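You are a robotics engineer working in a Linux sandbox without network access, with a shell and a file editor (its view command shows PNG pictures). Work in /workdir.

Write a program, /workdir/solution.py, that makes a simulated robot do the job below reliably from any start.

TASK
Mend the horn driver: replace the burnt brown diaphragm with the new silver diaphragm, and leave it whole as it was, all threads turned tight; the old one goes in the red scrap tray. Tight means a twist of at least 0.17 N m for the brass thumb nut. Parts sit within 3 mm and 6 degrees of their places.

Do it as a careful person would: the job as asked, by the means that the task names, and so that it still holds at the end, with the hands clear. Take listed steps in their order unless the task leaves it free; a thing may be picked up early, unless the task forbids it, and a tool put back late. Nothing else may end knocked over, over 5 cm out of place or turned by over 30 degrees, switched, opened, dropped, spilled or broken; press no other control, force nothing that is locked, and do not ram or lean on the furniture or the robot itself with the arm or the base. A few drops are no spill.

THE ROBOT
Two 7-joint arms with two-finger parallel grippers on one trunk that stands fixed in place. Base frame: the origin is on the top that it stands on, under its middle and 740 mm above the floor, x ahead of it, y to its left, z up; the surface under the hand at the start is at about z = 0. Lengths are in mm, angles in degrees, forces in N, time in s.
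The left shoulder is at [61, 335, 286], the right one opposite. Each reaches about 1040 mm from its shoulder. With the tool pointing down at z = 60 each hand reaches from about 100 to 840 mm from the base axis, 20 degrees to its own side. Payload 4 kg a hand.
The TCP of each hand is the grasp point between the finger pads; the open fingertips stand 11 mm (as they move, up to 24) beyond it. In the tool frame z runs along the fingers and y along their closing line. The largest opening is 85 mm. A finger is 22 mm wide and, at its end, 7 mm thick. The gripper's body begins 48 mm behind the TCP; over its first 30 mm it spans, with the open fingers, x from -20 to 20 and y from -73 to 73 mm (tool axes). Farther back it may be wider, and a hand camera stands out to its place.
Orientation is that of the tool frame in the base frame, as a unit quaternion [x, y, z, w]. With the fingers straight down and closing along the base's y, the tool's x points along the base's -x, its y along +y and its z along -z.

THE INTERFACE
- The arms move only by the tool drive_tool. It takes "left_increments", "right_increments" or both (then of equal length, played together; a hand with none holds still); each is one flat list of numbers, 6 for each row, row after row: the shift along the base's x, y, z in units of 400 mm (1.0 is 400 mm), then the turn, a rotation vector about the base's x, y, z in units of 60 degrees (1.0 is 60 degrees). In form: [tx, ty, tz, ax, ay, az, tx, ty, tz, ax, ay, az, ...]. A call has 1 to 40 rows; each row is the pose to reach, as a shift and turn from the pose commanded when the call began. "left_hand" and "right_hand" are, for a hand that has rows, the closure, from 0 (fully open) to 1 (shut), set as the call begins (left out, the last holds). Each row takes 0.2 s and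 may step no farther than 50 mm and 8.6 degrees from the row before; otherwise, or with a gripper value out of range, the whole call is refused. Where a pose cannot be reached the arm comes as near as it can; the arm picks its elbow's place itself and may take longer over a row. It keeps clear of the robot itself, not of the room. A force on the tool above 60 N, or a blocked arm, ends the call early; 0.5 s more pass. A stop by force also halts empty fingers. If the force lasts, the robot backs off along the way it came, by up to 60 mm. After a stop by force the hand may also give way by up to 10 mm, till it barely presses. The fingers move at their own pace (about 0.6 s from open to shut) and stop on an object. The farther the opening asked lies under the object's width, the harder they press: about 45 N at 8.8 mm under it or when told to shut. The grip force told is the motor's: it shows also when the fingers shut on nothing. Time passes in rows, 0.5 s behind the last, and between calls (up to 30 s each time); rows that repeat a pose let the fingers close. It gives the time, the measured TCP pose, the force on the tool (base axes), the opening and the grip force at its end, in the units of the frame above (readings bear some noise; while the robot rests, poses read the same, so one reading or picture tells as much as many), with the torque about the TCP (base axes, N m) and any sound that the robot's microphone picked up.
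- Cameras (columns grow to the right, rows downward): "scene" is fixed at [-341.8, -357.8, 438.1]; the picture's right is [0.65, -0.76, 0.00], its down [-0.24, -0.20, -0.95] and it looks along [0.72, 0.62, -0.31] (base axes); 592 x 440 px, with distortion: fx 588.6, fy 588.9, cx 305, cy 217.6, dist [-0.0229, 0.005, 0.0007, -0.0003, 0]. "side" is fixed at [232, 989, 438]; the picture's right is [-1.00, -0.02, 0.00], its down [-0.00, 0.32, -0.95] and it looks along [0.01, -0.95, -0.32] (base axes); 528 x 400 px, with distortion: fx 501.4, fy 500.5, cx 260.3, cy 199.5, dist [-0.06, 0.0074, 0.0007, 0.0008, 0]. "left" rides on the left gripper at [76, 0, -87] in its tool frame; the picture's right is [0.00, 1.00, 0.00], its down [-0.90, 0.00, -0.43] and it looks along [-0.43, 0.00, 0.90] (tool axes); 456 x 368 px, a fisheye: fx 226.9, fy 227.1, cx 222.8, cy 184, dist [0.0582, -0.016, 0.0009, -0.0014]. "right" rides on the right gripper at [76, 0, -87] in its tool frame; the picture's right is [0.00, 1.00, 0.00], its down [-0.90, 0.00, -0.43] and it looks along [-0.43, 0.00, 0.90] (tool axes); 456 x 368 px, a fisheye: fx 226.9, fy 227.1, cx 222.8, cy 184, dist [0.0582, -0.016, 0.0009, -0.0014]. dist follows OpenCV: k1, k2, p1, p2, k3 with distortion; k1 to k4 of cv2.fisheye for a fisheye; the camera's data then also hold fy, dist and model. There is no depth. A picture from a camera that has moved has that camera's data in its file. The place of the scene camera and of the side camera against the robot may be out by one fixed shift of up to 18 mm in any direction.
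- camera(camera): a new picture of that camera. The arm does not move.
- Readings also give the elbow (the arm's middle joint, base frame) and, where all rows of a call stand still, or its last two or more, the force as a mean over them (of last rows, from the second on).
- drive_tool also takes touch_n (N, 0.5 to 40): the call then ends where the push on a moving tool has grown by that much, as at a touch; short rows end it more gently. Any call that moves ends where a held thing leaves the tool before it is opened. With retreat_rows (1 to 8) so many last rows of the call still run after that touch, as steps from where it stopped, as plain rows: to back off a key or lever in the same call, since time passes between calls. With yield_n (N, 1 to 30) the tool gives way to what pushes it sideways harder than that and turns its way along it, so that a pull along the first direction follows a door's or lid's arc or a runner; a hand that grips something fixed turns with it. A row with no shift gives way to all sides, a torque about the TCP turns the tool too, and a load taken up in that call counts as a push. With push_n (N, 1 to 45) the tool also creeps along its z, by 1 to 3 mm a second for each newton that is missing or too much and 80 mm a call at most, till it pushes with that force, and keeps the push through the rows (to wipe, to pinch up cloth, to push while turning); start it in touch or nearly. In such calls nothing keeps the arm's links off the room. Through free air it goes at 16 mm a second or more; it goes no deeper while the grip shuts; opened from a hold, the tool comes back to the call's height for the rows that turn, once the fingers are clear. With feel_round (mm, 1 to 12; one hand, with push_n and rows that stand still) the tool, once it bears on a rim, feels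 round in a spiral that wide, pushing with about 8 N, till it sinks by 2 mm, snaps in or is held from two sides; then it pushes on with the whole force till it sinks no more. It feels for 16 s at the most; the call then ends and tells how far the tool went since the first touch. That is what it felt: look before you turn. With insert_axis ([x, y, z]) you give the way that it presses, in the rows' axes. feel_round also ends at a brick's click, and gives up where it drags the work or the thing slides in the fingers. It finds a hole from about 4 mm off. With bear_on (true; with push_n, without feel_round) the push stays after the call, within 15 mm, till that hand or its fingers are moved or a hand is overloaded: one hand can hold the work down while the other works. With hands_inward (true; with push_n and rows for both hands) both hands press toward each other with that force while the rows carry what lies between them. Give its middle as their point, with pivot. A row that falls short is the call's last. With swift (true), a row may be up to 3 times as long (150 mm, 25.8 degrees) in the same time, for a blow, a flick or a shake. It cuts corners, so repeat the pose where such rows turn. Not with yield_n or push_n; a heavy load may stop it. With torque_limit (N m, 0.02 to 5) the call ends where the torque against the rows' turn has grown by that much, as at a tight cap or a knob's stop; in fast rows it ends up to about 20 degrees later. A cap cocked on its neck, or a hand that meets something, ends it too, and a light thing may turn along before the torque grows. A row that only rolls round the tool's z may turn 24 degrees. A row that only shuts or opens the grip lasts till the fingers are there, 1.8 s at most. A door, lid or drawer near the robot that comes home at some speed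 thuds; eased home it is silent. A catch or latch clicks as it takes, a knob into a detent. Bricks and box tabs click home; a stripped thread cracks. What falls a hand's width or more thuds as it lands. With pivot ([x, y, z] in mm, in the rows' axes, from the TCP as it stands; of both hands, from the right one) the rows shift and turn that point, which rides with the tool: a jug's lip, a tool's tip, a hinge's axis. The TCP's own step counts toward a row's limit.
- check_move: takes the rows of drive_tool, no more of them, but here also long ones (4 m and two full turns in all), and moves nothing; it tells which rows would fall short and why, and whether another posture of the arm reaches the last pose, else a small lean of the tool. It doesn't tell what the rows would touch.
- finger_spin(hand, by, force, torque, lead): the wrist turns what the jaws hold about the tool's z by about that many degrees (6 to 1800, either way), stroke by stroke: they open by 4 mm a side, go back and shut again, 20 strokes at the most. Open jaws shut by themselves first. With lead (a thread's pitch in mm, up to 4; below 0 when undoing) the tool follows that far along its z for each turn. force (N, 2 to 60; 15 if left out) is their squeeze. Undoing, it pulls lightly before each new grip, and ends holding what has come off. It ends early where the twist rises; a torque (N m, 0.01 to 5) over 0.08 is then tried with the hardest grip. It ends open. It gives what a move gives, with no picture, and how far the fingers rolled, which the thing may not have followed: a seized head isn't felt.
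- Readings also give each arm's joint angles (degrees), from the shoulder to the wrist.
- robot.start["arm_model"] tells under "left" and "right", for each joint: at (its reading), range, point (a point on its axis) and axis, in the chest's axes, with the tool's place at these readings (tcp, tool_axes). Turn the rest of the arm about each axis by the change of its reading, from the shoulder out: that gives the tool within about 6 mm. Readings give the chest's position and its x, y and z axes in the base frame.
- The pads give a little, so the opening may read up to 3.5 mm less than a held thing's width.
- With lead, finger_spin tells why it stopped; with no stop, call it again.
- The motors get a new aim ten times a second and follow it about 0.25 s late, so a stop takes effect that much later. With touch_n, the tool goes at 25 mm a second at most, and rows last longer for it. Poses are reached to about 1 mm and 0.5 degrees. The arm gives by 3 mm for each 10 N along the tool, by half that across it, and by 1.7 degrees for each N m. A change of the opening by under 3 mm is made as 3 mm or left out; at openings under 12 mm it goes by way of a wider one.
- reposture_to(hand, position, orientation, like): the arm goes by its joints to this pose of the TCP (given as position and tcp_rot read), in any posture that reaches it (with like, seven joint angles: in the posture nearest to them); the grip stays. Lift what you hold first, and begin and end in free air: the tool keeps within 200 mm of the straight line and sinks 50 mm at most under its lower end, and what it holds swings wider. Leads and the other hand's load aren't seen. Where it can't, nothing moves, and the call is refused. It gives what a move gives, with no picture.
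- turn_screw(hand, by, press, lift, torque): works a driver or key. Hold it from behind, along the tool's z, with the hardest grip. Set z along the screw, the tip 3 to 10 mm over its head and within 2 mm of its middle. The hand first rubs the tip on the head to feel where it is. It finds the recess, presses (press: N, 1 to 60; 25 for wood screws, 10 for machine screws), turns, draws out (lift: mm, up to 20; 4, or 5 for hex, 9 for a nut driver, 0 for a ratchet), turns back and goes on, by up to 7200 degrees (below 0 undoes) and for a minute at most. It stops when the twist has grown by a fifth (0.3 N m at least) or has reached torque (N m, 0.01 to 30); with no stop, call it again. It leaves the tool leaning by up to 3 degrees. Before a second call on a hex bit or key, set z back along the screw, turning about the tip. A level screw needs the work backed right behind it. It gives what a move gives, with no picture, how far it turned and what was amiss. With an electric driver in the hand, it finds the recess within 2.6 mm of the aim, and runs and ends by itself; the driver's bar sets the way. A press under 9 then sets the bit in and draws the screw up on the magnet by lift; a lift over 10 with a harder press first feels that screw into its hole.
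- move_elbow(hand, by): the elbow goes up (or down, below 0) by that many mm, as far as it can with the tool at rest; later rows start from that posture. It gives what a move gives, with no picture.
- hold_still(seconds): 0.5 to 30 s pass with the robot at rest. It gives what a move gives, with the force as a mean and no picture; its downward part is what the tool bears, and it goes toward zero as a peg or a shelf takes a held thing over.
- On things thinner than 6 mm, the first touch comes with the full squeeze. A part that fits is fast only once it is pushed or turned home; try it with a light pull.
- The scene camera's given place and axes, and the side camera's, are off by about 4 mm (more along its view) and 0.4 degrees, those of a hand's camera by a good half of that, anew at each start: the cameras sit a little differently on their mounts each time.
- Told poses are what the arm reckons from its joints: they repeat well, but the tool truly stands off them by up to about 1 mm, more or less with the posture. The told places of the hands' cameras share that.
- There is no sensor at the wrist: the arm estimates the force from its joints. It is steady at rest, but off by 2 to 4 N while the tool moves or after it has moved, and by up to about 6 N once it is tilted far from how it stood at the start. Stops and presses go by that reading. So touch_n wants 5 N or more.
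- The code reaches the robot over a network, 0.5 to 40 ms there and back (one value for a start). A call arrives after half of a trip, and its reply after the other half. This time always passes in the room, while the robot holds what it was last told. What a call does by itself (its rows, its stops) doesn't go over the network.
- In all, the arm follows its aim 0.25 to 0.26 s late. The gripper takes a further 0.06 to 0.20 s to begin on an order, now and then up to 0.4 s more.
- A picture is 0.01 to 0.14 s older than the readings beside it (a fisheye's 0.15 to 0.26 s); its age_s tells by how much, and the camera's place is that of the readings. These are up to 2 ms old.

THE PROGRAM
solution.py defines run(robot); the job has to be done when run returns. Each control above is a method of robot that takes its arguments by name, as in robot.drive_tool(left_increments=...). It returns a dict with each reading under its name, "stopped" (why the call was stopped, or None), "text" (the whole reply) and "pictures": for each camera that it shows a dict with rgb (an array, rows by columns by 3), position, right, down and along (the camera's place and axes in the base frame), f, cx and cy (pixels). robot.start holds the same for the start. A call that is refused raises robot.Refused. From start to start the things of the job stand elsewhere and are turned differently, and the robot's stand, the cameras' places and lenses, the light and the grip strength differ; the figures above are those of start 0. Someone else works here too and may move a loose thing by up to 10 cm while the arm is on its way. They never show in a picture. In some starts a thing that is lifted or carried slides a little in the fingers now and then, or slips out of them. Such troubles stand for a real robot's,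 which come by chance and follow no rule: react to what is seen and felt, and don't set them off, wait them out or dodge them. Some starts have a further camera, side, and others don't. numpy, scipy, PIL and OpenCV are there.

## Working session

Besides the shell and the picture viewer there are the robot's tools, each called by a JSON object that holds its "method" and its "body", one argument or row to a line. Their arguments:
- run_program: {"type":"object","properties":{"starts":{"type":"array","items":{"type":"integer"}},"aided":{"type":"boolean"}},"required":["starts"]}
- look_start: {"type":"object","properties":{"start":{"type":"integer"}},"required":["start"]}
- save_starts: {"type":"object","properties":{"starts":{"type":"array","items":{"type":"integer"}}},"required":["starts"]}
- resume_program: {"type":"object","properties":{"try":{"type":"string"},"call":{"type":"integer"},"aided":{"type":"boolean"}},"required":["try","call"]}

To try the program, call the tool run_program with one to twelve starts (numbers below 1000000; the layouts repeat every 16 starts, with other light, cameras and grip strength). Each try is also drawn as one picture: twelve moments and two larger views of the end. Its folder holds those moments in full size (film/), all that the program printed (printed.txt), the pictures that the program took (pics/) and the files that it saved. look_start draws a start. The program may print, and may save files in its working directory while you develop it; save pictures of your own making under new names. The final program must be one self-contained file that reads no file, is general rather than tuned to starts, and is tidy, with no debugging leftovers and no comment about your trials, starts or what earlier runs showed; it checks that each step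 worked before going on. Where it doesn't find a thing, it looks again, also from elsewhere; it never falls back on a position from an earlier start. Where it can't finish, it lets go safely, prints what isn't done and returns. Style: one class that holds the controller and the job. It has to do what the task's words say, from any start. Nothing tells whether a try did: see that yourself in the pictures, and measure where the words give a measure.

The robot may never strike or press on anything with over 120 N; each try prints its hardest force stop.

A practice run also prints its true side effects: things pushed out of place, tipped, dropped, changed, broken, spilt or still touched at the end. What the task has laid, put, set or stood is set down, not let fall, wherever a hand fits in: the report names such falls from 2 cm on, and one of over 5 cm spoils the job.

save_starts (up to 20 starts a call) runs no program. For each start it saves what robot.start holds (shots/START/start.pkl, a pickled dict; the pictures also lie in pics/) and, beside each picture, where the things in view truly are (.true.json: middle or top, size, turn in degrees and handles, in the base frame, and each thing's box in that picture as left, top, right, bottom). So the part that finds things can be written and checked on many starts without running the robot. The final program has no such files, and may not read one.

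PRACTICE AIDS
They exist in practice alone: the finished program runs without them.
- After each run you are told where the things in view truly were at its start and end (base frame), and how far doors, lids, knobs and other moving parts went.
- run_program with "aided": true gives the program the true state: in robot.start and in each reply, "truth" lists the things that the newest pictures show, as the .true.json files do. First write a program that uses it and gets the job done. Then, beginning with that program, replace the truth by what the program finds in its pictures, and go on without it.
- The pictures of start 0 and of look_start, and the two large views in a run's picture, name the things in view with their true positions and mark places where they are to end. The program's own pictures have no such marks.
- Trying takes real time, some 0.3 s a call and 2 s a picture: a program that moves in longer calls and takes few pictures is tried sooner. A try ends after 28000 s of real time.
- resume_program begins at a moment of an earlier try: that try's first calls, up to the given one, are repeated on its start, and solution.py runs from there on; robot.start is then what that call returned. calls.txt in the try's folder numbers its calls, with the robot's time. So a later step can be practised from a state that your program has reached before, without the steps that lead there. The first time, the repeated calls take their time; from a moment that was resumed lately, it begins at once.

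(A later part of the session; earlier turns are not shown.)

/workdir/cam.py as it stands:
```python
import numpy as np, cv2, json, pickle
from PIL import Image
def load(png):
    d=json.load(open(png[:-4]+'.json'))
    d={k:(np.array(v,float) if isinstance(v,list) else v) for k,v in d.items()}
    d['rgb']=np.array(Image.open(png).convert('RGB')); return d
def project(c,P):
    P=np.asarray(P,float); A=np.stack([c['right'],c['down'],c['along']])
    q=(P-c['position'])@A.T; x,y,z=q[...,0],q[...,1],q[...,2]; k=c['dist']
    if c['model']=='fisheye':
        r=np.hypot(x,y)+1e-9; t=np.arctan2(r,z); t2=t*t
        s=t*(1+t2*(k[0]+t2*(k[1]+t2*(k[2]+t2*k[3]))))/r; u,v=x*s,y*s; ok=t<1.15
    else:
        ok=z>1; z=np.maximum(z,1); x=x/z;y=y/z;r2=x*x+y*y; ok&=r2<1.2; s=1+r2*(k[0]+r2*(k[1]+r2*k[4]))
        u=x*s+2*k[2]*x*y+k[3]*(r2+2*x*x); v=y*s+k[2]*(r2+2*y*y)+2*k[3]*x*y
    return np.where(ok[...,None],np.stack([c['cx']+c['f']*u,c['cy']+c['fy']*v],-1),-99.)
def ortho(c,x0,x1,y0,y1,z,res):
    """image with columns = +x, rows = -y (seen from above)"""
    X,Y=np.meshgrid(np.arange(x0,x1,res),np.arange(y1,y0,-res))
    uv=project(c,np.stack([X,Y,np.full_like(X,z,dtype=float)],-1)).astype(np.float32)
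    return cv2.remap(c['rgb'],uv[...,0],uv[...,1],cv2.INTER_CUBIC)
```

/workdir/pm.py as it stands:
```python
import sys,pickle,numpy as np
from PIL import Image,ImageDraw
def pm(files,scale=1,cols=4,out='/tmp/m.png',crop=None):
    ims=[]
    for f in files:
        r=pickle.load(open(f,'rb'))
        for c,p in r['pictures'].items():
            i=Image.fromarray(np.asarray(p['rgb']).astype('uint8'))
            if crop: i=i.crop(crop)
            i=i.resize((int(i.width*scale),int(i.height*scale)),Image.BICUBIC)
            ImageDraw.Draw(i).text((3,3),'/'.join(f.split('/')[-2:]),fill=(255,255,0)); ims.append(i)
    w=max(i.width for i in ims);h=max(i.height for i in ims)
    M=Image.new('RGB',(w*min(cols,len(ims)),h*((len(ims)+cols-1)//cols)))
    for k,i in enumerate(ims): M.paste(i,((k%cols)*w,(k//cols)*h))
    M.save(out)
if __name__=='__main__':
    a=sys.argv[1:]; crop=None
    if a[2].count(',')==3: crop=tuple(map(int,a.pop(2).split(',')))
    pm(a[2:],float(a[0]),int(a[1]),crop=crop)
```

View /tmp/m.png

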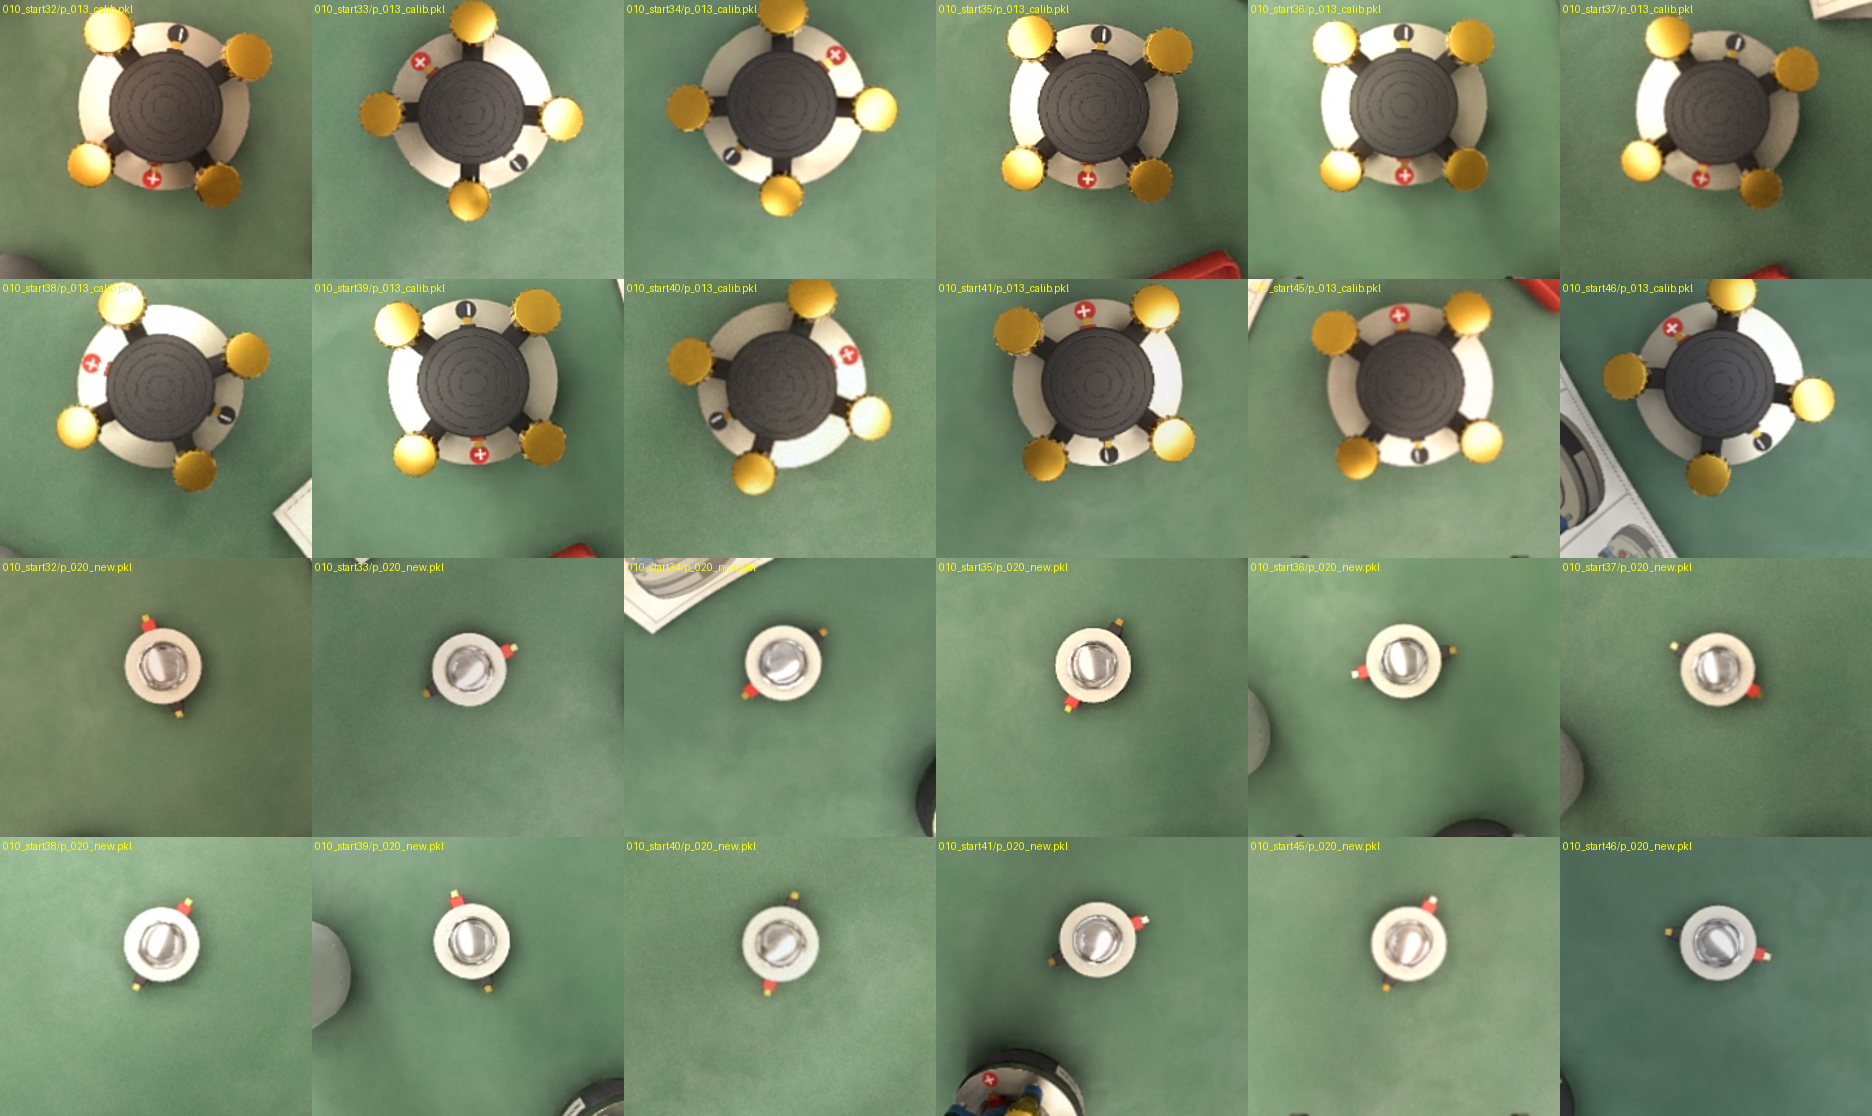

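```bash
cd /workdir; cat > t3.py <<'E'
import pickle,numpy as np,cv2,glob
from cam import project
from PIL import Image
def o(f,name,z,half=60,res=0.2):
    r=pickle.load(open(glob.glob(f)[0],'rb')); p=list(r['pictures'].values())[0]
    t=min([x for x in r['truth'] if name in x['name'] and 'centre' in x],key=lambda x:np.linalg.norm((np.array(x['centre'])-p['position'])[:2])); c=t['centre']; a=np.radians(t['yaw'])
    X,Y=np.meshgrid(np.arange(-half,half,res),np.arange(half,-half,-res))
    P=np.stack([c[0]+X*np.cos(a)-Y*np.sin(a),c[1]+X*np.sin(a)+Y*np.cos(a),0*X+z],-1)
    q=project(p,P).astype(np.float32); im=cv2.remap(p['rgb'],q[...,0],q[...,1],cv2.INTER_CUBIC)
    n=len(im)
    for k in range(-half,half,10):
        for j in range(-half,half,10): cv2.circle(im,(int((k+half)/res),int((j+half)/res)),1,(255,0,255),-1)
    return im
ims=[o('runs/007_start10/p_017*','ring',10),o('runs/006_start10/p_027*','cover',5),o('runs/010_start36/p_021*','new',10),o('runs/007_start10/p_010*','magnet',46),o('runs/006_start10/p_022*','cover',71),o('runs/007_start10/p_004*','burnt',55)]
Image.fromarray(np.vstack([np.hstack(ims[:3]),np.hstack(ims[3:])])).save('/tmp/m1.png')
E
python3 t3.py; python3 pm.py 3 3 130,140,330,290 runs/006_start{10,17}/p_005* runs/006_start10/p_026* runs/007_start10/p_002* runs/007_start10/p_008* runs/006_start31/p_006*
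```

```text
(no output)
```

View /tmp/m1.png

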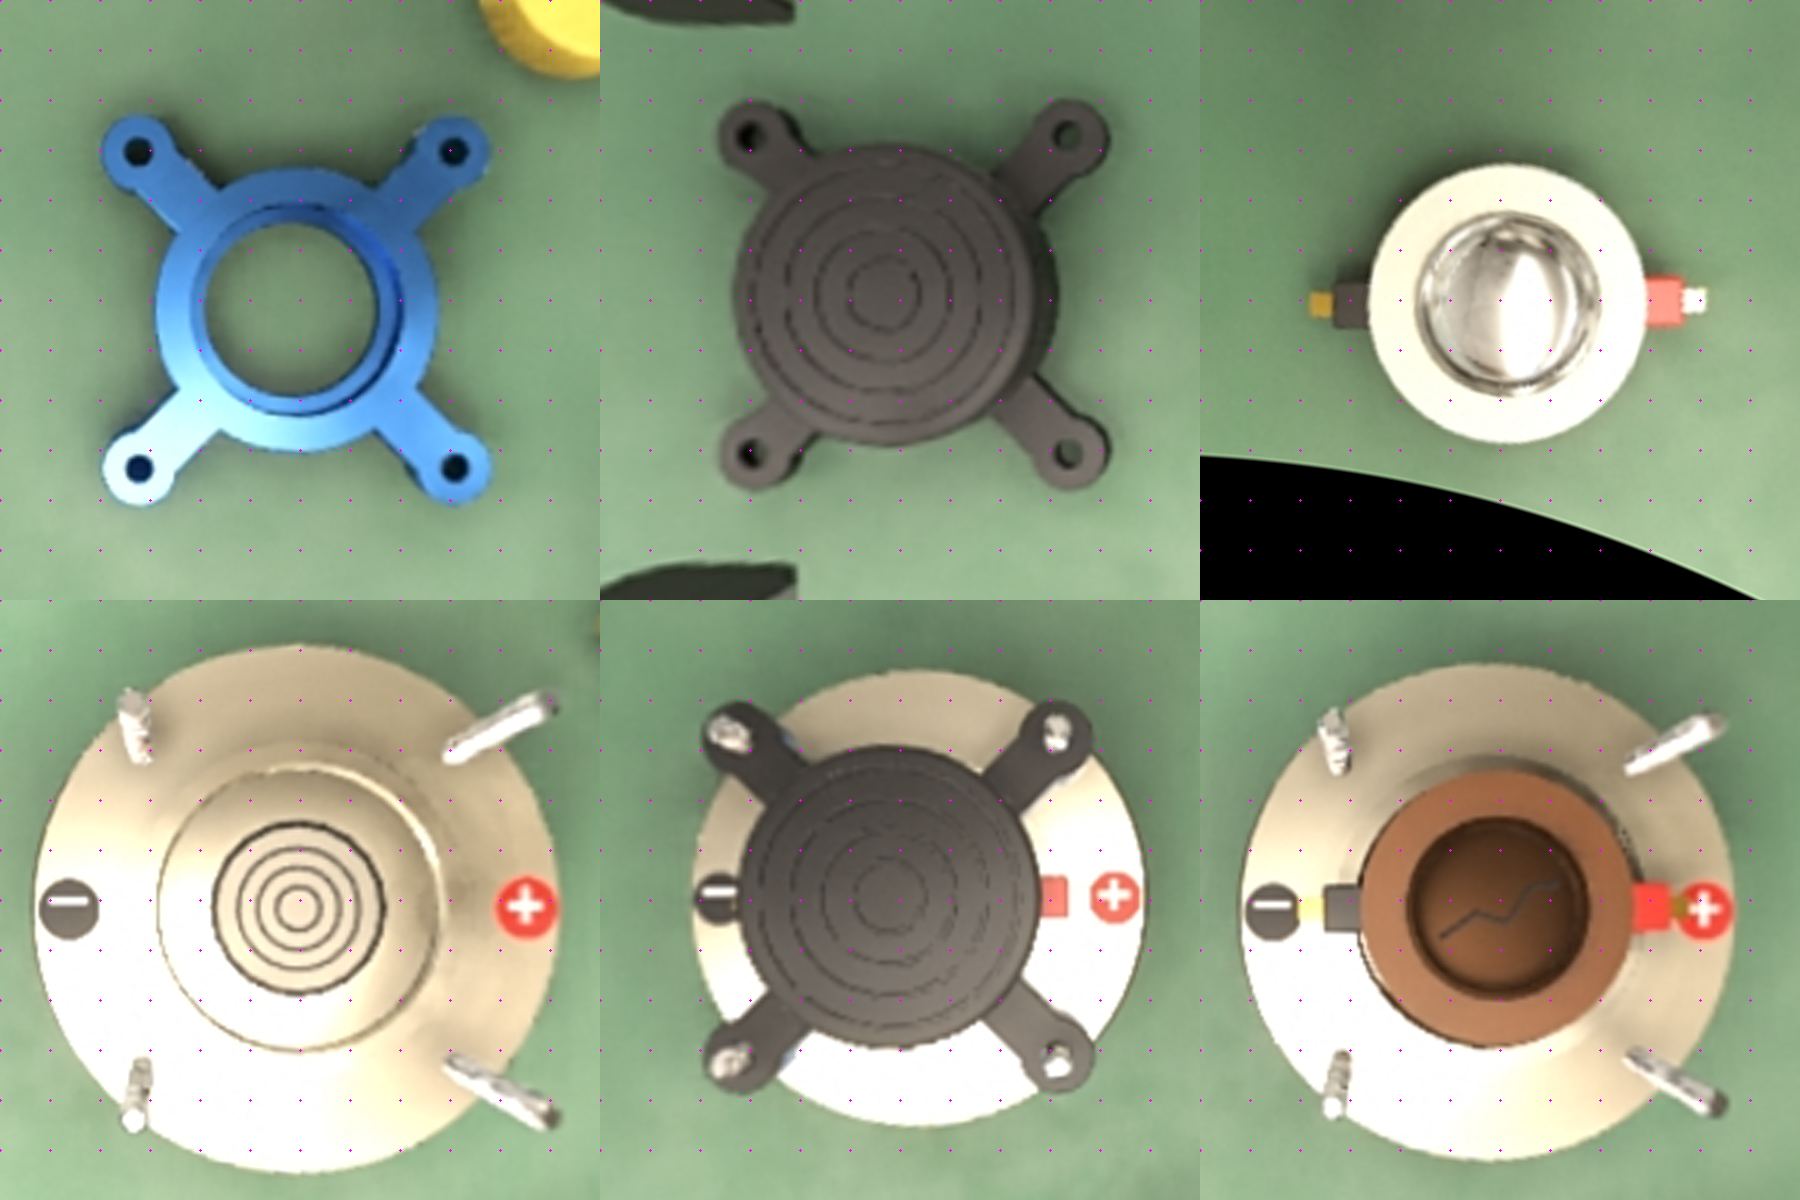

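View /tmp/m.png

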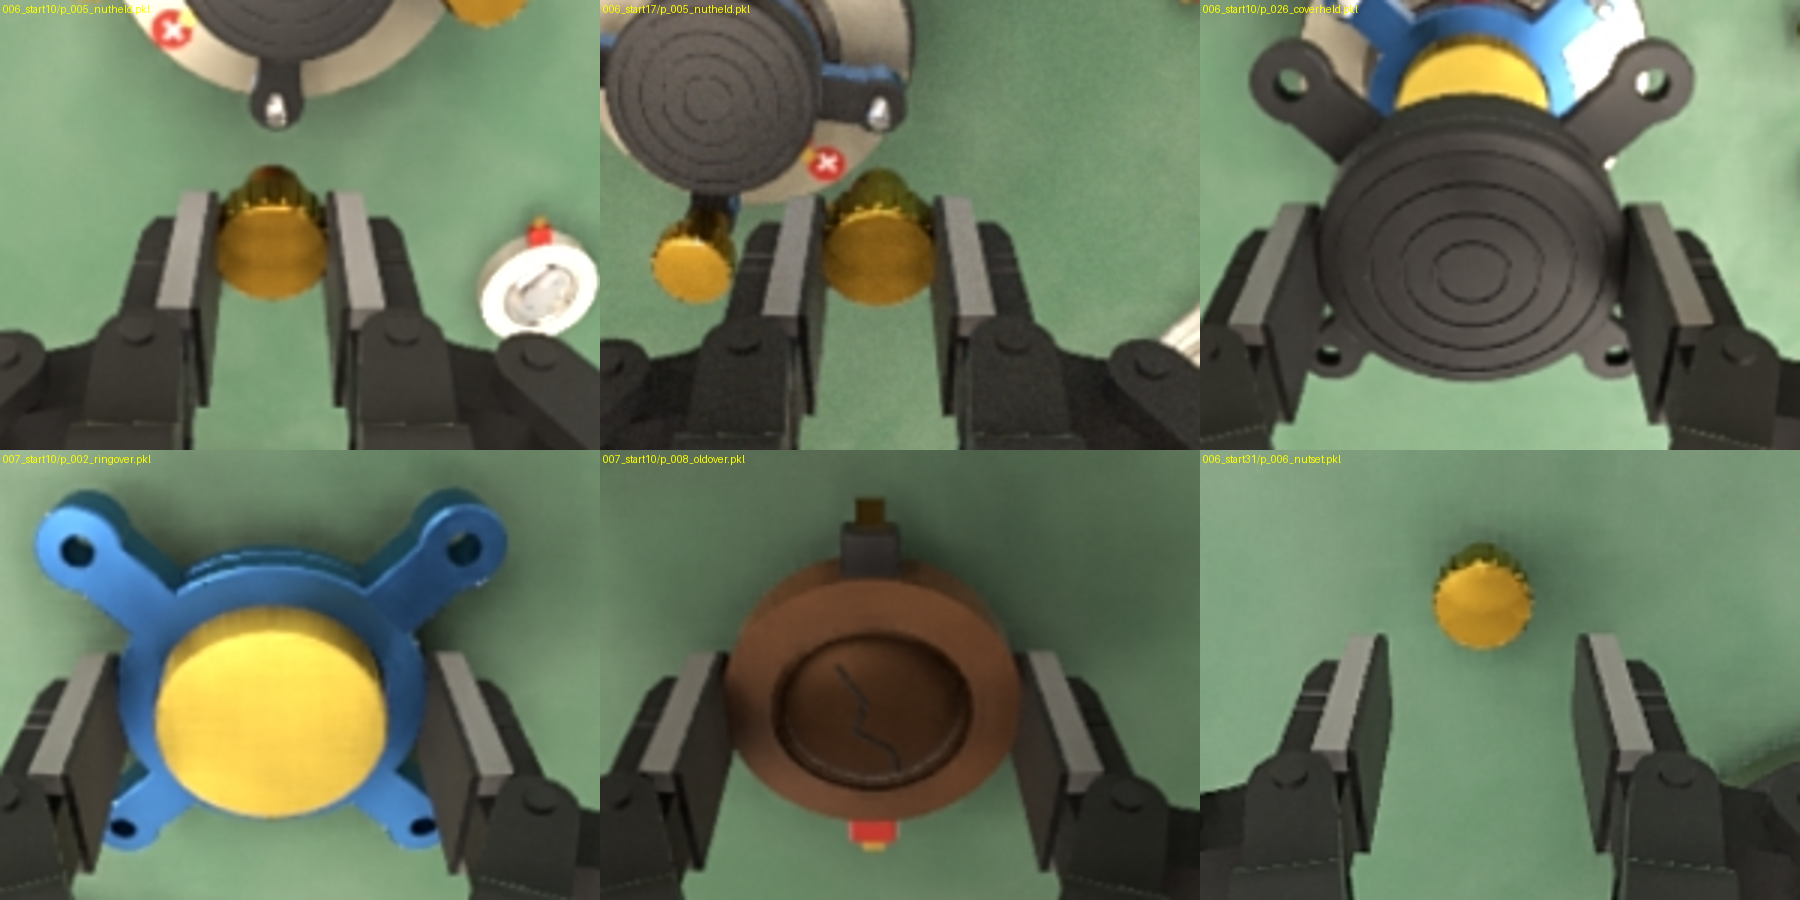

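```bash
cd /workdir; cat > vis.py <<'E'
import cv2
import numpy as np
from scipy import ndimage
from scipy.optimize import least_squares
from scipy.spatial.transform import Rotation

def frame(position=(0, 0, 0), heading=0.0, pitch=0.0):
    pose = np.eye(4)
    pose[:3, :3] = Rotation.from_euler("ZY", [heading, pitch], degrees=True).as_matrix()
    pose[:len(position), 3] = position
    return pose
def nudge(change):
    pose = frame(change[:3])
    pose[:3, :3] = Rotation.from_rotvec(change[3:6], degrees=True).as_matrix()
    return pose
def moved(pose, points):
    return np.asarray(points) @ pose[:3, :3].T + pose[:3, 3]
def heading_of(pose):
    return np.degrees(np.arctan2(pose[1, 0], pose[0, 0]))
def towards(angle):
    angle = np.radians(angle)
    return np.stack([np.cos(angle), np.sin(angle)], -1)
def wrap(a): return (a+180)%360-180
def arc(radius, low, high, centre=(0, 0), middle=0, span=360):
    count = max(5, int(np.radians(span) * radius ** 0.5 * 2))
    normals = towards(middle + span * ((np.arange(count) + 0.5) / count - 0.5))
    return np.c_[centre + radius * normals, normals, np.tile([low, high], (count, 1))]
def flanks(direction, near, far, half_width, low, high):
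    along, across = towards(direction), towards(direction + 90)
    return np.array([[*(along * d + across * side * half_width), *(across * side), low, high]
                     for d in np.linspace(near, far, 5) for side in (-1, 1)])
def develop(shot, mount=np.eye(4)):
    pose = np.eye(4)
    pose[:3] = np.stack([shot["right"], shot["down"], shot["along"], shot["position"]], 1)
    rgb = cv2.GaussianBlur(np.asarray(shot["rgb"], np.float32), (0, 0), 0.7)
    r, g, b = np.log(rgb + 8).transpose(2, 0, 1)
    greenish = (g - (r + b) / 2 > 0.12) & (abs(r - b) < 0.45) & (g > 3.5)
    if greenish.sum() > 200:
        warmth = (np.median((r - b)[greenish]) + 0.07) / 2
        r, b = r - warmth, b + warmth
        light = g - np.median(g[greenish])
    else:
        light = g - np.median(g)
    red, blue = r - g, b - g
    table = (red < -0.1) & (blue < -0.06) & (red + blue < -0.24) & (blue > -0.45)
    grey = (abs(red) < 0.15) & (abs(blue) < 0.2) & ~table
    white = grey & (light > 0.08)
    yellow = (blue < -0.45 + np.clip(light, 0, 0.3)) & (red < 0.35) & ~table
    colours = dict(table=table, white=white, yellow=yellow, brass=yellow | white, red=red > 0.55, pink=(red > 0.2) & (blue > -0.25),
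                   blue=blue - red > 0.3, black=grey & (light < -0.1), solid=~table & (red < 0.55),
                   brown=(red > 0.15) & (red < 0.55) & (blue < -0.12) & (blue > -0.55) & (light < 0.05))
    return dict(shot, pose=pose @ mount, image=rgb, colours=colours)
def project(picture, points, pose=None):
    pose = picture["pose"] if pose is None else pose
    local = (np.asarray(points) - pose[:3, 3]) @ pose[:3, :3]
    off_axis = np.linalg.norm(local[..., :2], axis=-1, keepdims=True) + 1e-9
    angle = np.minimum(np.arctan2(off_axis, local[..., 2:]), 1.4)
    bent = angle * np.polyval([*picture["dist"][3::-1], 1], angle ** 2)
    return local[..., :2] / off_axis * bent * [picture["f"], picture["fy"]] + [picture["cx"], picture["cy"]]
def sample(image, pixels, outside=0.0):
    pixels = pixels.astype(np.float32)
    return cv2.remap(image.astype(np.float32), pixels[..., 0], pixels[..., 1], cv2.INTER_LINEAR, borderValue=(outside,) * 3)
def match_edges(picture, outline, pose, reach):
    eye = moved(np.linalg.inv(pose), picture["pose"][:3, 3])
    facing = ((eye[:2] - outline[:, :2]) * outline[:, 2:4]).sum(1) > 0
    points = np.c_[outline[:, :2], np.where(facing, outline[:, 4], outline[:, 5])]
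    pixels = project(picture, moved(pose, points))
    tangents = project(picture, moved(pose, points + 0.2 * np.c_[-outline[:, 3], outline[:, 2], 0 * facing])) - pixels
    normals = tangents[:, ::-1] * [-1, 1] / np.linalg.norm(tangents, axis=1, keepdims=True)
    steps = np.arange(-reach - 1, reach + 1.01, 0.25)
    profile = sample(picture["image"], pixels[:, None] + steps[:, None] * normals[:, None], np.nan)
    contrast = np.nan_to_num(np.linalg.norm(profile[:, 4:] - profile[:, :-4], axis=2))
    before, at, after = contrast[:, :-2], contrast[:, 1:-1], contrast[:, 2:]
    steps = steps[3:-3]
    peaks = at * (at >= before) * (at > after) * (1 - 0.5 * (steps / reach) ** 2)
    best = np.arange(len(points)), peaks.argmax(1)
    offset = steps[best[1]] + 0.125 * (after - before)[best] / np.maximum((2 * at - before - after)[best], 1e-6)
    found = peaks[best] > 6
    return points[found], normals[found], (pixels + offset[:, None] * normals)[found], found
def misfit(picture, matches, pose, camera=None):
    points, normals, pixels = matches[:3]
    return ((project(picture, moved(pose, points), camera) - pixels) * normals).sum(1)
def fit(picture, outline, pose, reaches=(6, 3, 1.5)):
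    for reach in reaches:
        matches = match_edges(picture, outline, pose, reach)
        def errors(v):
            return np.r_[misfit(picture, matches, pose @ frame(v[:2], v[2])), 0.05 * v]
        result = least_squares(errors, np.zeros(3), loss="cauchy", f_scale=reach / 5)
        pose = pose @ frame(result.x[:2], result.x[2])
    return pose, (abs(result.fun[:-3]) < 0.7).sum() / len(outline)
E
cat > t4.py <<'E'
import pickle,glob,time
from vis import *
np.set_printoptions(precision=2,suppress=True,linewidth=200)
DI=(45,135,225,315)
def load(f):
    r=pickle.load(open(f,'rb')); return list(r['pictures'].values())[0],r['truth']
def tpose(T,name):
    t=[x for x in T if name in x['name'] and 'centre' in x][0]; return frame(t['centre'][:2],t['yaw'])
G=[np.vstack([arc(53,46,46,middle=a,span=56) for a in(0,90,180,270)]),np.vstack([arc(6,46.3,46.3,46*towards(a),a+s,100) for a in(0,180) for s in(-90,90)]),
   np.vstack([arc(29.3,67,80,middle=a,span=50) for a in(0,90,180,270)]),np.vstack([arc(10.8,88,95,45.5*towards(a)) for a in DI])]
O=np.vstack(G); gid=np.concatenate([[k]*len(g) for k,g in enumerate(G)])
data=[]
for d in sorted(glob.glob('runs/010*')):
    S=[load(f) for f in sorted(glob.glob(d+'/*calib*'))]
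    P0=tpose(S[0][1],'magnet'); pics=[develop(s[0]) for s in S]
    F=[fit(p,O,P0) for p in pics]
    Ms=[match_edges(p,O,f[0],2.5) for p,f in zip(pics,F)]
    def err(v): return np.concatenate([misfit(p,m,P0@frame(v[6:8],v[8]),p['pose']@nudge(v)) for p,m in zip(pics,Ms)])
    r=least_squares(err,np.zeros(9),loss='cauchy',f_scale=0.5); v=r.x
    P=P0@frame(v[6:8],v[8])
    pics=[develop(s[0],nudge(v)) for s in S]
    F2=[fit(p,O,P,(3,1.5)) for p in pics]; F3=[fit(p,O[gid<2],P,(3,1.5)) for p in pics]
    e=np.array([f[0][:2,3]-P[:2,3] for f in F2]); e3=np.array([np.r_[f[0][:2,3]-g[0][:2,3],wrap(heading_of(f[0])-heading_of(g[0]))] for f,g in zip(F2,F3)])
    print(d[-2:],v,'q',round(min(f[1] for f in F2),2),round(min(f[1] for f in F3),2),'spread',np.linalg.norm(e,axis=1),'plate only',np.abs(e3).max(0))
    data+=[(p,match_edges(p,O,f[0],2),f[0]) for p,f in zip(pics,F2)]
for g in range(4):
    def err(v):
        out=[]
        for p,m,P in data:
            k=gid[m[3]]==g; o=O[m[3]][k]; pts=m[0][k].copy(); pts[:,:2]+=v[0]*o[:,2:4]; low=pts[:,2]<o[:,5]
            pts[:,2]+=np.where(low,v[2],v[1])
            if g in(1,3): pts[:,:2]+=v[3]*(o[:,:2]-o[:,2:4]*(6 if g==1 else 10.8))/46
            out.append(misfit(p,(pts,m[1][k],m[2][k]),P))
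        return np.concatenate(out+[v*.01])
    r=least_squares(err,np.zeros(4),loss='cauchy',f_scale=0.3); print(g,r.x,np.median(abs(r.fun)))
E
python3 t4.py
```

```text
32 [-2.68 -3.96  3.03 -0.07 -0.16  0.24  0.07  0.09 -0.77] q 0.31 0.45 spread [0.31 0.62 0.09 0.27 0.18 0.4  0.46] plate only [0.85 1.3  0.95]
33 [-1.9  -1.29 -3.05  0.07  0.33  0.13 -0.19  1.51  0.41] q 0.28 0.49 spread [0.17 0.34 0.27 0.32 0.33 0.34 0.74] plate only [0.89 0.78 0.73]
34 [ 0.08 -0.8   1.04 -0.16 -0.05  0.22 -0.24  0.38 -0.18] q 0.28 0.51 spread [0.15 0.27 0.4  0.45 0.57 0.52 0.72] plate only [0.85 0.99 1.53]
35 [-1.27 -1.75  1.02  0.03  0.56  0.49  0.38 -0.07 -0.47] q 0.32 0.43 spread [0.23 0.85 0.28 0.71 0.19 0.6  0.33] plate only [0.6  1.36 0.76]
36 [ 0.78  0.6  -0.92 -0.17  0.19  0.25  0.5   0.36 -0.14] q 0.3 0.52 spread [0.1  0.31 0.32 0.31 0.16 0.36 0.92] plate only [0.56 1.1  0.16]
37 [ 0.7  -0.25 -4.48  0.76  0.2   0.02 -0.    0.45 -0.12] q 0.37 0.51 spread [0.34 0.27 0.21 0.35 1.75 0.72 1.91] plate only [0.38 0.41 0.29]
38 [-0.66 -2.19 -1.58 -0.29  0.07 -0.21 -0.4   0.61  0.11] q 0.35 0.61 spread [0.29 0.45 0.08 0.46 0.33 0.45 0.78] plate only [1.02 0.6  0.23]
39 [-1.63 -1.76  2.68 -0.32  0.14 -0.01 -0.55 -0.07 -0.14] q 0.3 0.43 spread [0.27 0.27 0.16 0.42 0.11 0.41 0.54] plate only [0.87 0.79 0.22]
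40 [ 0.11 -2.36  1.47 -0.18  0.27 -0.05  0.06 -0.02  0.08] q 0.32 0.52 spread [0.33 0.28 0.44 0.44 0.72 0.28 0.72] plate only [0.77 1.01 1.43]
41 [-2.14 -1.22  2.96 -0.08  0.05  0.19  0.16  0.62 -0.52] q 0.31 0.48 spread [0.12 0.4  0.22 0.32 0.3  0.21 0.63] plate only [1.41 0.5  0.96]
45 [-1.98  1.47 -0.7   0.3   0.06  0.33 -0.3   0.54 -0.39] q 0.35 0.5 spread [0.06 0.3  0.7  0.46 0.27 0.38 0.41] plate only [1.01 0.92 0.69]
46 [-0.77  0.14  2.73 -0.1   0.2  -0.13 -0.4   1.17 -0.28] q 0.31 0.5 spread [0.05 0.21 0.64 0.31 0.25 0.1  0.68] plate only [0.99 0.45 0.79]
0 [ 1.08 -2.21  0.    0.  ] 0.24830636120642868
1 [ 0.19 -0.74  0.    0.69] 0.20675333839227888
2 [ -0.22  -0.26 -10.45   0.  ] 0.2582861538303312
3 [ 0.02  0.05 -1.66 -0.06] 0.4412540050932262
```

```bash
cd /workdir; cat > t4.py <<'E'
import pickle,glob,time
from vis import *
from PIL import Image
np.set_printoptions(precision=2,suppress=True,linewidth=200)
DI=(45,135,225,315)
def load(f):
    r=pickle.load(open(f,'rb')); return list(r['pictures'].values())[0],r['truth']
def tpose(T,name):
    t=[x for x in T if name in x['name'] and 'centre' in x][0]; return frame(t['centre'][:2],t['yaw'])
D=np.array([[54,44,44,0],[6.2,44.5,44.5,47],[29.1,80,67,0],[10.8,95,87,45.5]])
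def model():
    G=[np.vstack([arc(D[0,0],D[0,1],D[0,1],middle=a,span=56) for a in(0,90,180,270)]),np.vstack([arc(D[1,0],D[1,1],D[1,1],D[1,3]*towards(a),a+s,100) for a in(0,180) for s in(-90,90)]),
   np.vstack([arc(D[2,0],D[2,2],D[2,1],middle=a,span=50) for a in(0,90,180,270)]),np.vstack([arc(D[3,0],D[3,2],D[3,1],D[3,3]*towards(a)) for a in DI])]
    return np.vstack(G),np.concatenate([[k]*len(g) for k,g in enumerate(G)])
V={}
for it in range(4):
  O,gid=model()
  data=[]
  for d in sorted(glob.glob('runs/010*')):
    S=[load(f) for f in sorted(glob.glob(d+'/*calib*'))]
    P0=tpose(S[0][1],'magnet'); raw=[develop(s[0]) for s in S]; v=V.get(d,np.zeros(9))
    pics=[dict(p,pose=p['pose']@nudge(v)) for p in raw]
    F=[fit(p,O,P0@frame(v[6:8],v[8])) for p in pics]
    Ms=[match_edges(p,O,f[0],2.5) for p,f in zip(pics,F)]
    def err(v): return np.concatenate([misfit(p,m,P0@frame(v[6:8],v[8]),p['pose']@nudge(v)) for p,m in zip(raw,Ms)])
    r=least_squares(err,v,loss='cauchy',f_scale=0.5); v=V[d]=r.x
    P=P0@frame(v[6:8],v[8])
    pics=[dict(p,pose=p['pose']@nudge(v)) for p in raw]
    F2=[fit(p,O,P,(3,1.5)) for p in pics]; F3=[fit(p,O[gid<2],P,(3,1.5)) for p in pics]
    e=np.array([f[0][:2,3]-P[:2,3] for f in F2]); e3=np.array([np.r_[f[0][:2,3]-g[0][:2,3],wrap(heading_of(f[0])-heading_of(g[0]))] for f,g in zip(F2,F3)])
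    if it==3: print(d[-2:],v,'q',round(min(f[1] for f in F2),2),round(min(f[1] for f in F3),2),'spread',np.linalg.norm(e,axis=1),'plate only',np.linalg.norm(e3[:,:2],axis=1),abs(e3[:,2]).max().round(2))
    data+=[(p,match_edges(p,O,f[0],2),f[0]) for p,f in zip(pics,F2)]
  for g in range(4):
    def err(v):
        out=[]
        for p,m,P in data:
            k=gid[m[3]]==g; o=O[m[3]][k]; pts=m[0][k].copy(); pts[:,:2]+=v[0]*o[:,2:4]; low=pts[:,2]<o[:,5]
            pts[:,2]+=np.where(low,v[2],v[1])
            if g in(1,3): pts[:,:2]+=v[3]*(o[:,:2]-o[:,2:4]*D[g,0])/46
            out.append(misfit(p,(pts,m[1][k],m[2][k]),P))
        return np.concatenate(out+[v*.1])
    r=least_squares(err,np.zeros(4),loss='cauchy',f_scale=0.3); D[g]+=r.x; D[2,2]=67
    if it>1: print(g,D[g],np.median(abs(r.fun)).round(2))
ims=[]
for p,m,P in [data[i] for i in(0,1,6,14,20,41)]:
    im=cv2.resize(p['rgb'],None,fx=3,fy=3,interpolation=cv2.INTER_CUBIC)
    for q in project(p,moved(P,m[0])): cv2.circle(im,tuple(np.round(q*3+1).astype(int)),1,(255,0,255),-1)
    c=project(p,P[:3,3]+[0,0,60])*3; ims.append(cv2.getRectSubPix(im,(560,560),tuple(c)))
Image.fromarray(np.vstack([np.hstack(ims[:3]),np.hstack(ims[3:])])).save('/tmp/m.png')
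E
time python3 t4.py
```

```text
0 [54.39 43.37 44.    0.  ] 0.2
1 [ 6.28 44.43 44.5  47.1 ] 0.17
2 [29.27 79.17 67.    0.  ] 0.21
3 [10.92 94.9  84.11 45.59] 0.35
32 [-3.21 -3.87  2.87 -0.09  0.    0.19  0.03  0.07 -0.59] q 0.41 0.53 spread [0.22 0.46 0.08 0.28 0.12 0.09 0.2 ] plate only [0.15 0.14 0.17 0.28 0.07 0.24 0.15] 0.11
33 [-1.99 -1.06 -4.26 -0.07  0.29  0.22 -0.3   1.65  0.33] q 0.49 0.51 spread [0.15 0.12 0.14 0.13 0.13 0.21 0.29] plate only [0.07 0.14 0.14 0.06 0.05 0.04 0.13] 0.15
34 [ 0.06 -0.32  0.38 -0.13 -0.02  0.18 -0.22  0.3  -0.14] q 0.44 0.5 spread [0.02 0.32 0.22 0.26 0.12 0.39 0.36] plate only [0.12 0.11 0.08 0.11 0.02 0.06 0.22] 0.32
35 [-1.46 -1.42  0.54  0.01  0.61  0.48  0.44 -0.07 -0.35] q 0.43 0.55 spread [0.22 0.76 0.17 0.46 0.06 0.43 0.19] plate only [0.07 0.14 0.28 0.04 0.27 0.11 0.23] 0.28
36 [ 0.81  1.16 -1.9  -0.18  0.26  0.1   0.51  0.28  0.02] q 0.41 0.53 spread [0.13 0.22 0.18 0.16 0.15 0.12 0.86] plate only [0.08 0.07 0.15 0.02 0.15 0.21 0.12] 0.11
37 [ 1.34 -2.02 -7.73  0.03  0.12  0.03 -0.04  0.98 -0.2 ] q 0.43 0.58 spread [0.2  0.33 0.16 0.22 0.29 0.91 0.21] plate only [0.09 0.14 0.14 0.27 0.07 0.18 0.14] 0.12
38 [-0.75 -1.66 -2.39 -0.28  0.11 -0.23 -0.31  0.61  0.12] q 0.45 0.64 spread [0.24 0.36 0.07 0.11 0.29 0.23 0.02] plate only [0.1  0.15 0.09 0.24 0.14 0.18 0.13] 0.2
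39 [-1.78 -1.44  2.27 -0.33  0.17 -0.01 -0.5  -0.12 -0.14] q 0.43 0.52 spread [0.15 0.21 0.07 0.21 0.04 0.19 0.39] plate only [0.07 0.03 0.09 0.18 0.07 0.13 0.02] 0.16
40 [ 0.14 -1.8   1.03 -0.12  0.31 -0.11  0.07 -0.15  0.13] q 0.45 0.59 spread [0.14 0.12 0.28 0.19 0.73 0.1  0.17] plate only [0.2  0.14 0.19 0.18 0.04 0.14 0.18] 0.16
41 [-2.17 -0.96  2.62 -0.1   0.04  0.19  0.05  0.64 -0.52] q 0.43 0.55 spread [0.17 0.3  0.18 0.16 0.16 0.13 0.56] plate only [0.07 0.07 0.11 0.06 0.17 0.06 0.17] 0.32
45 [-2.03  2.1  -1.68  0.31  0.11  0.26 -0.4   0.53 -0.31] q 0.44 0.56 spread [0.04 0.27 0.47 0.38 0.3  0.2  0.32] plate only [0.17 0.15 0.29 0.21 0.1  0.08 0.16] 0.3
46 [-0.8   0.55  2.19 -0.12  0.23 -0.13 -0.54  1.13 -0.23] q 0.44 0.5 spread [0.15 0.14 0.33 0.22 0.35 0.08 0.47] plate only [0.05 0.18 0.07 0.1  0.05 0.05 0.07] 0.13
0 [54.45 43.28 44.    0.  ] 0.19
1 [ 6.29 44.26 44.5  47.17] 0.16
2 [29.31 79.03 67.    0.  ] 0.21
3 [10.94 94.84 84.03 45.64] 0.35
real	0m16.497s
user	0m23.760s
sys	0m0.291s
```

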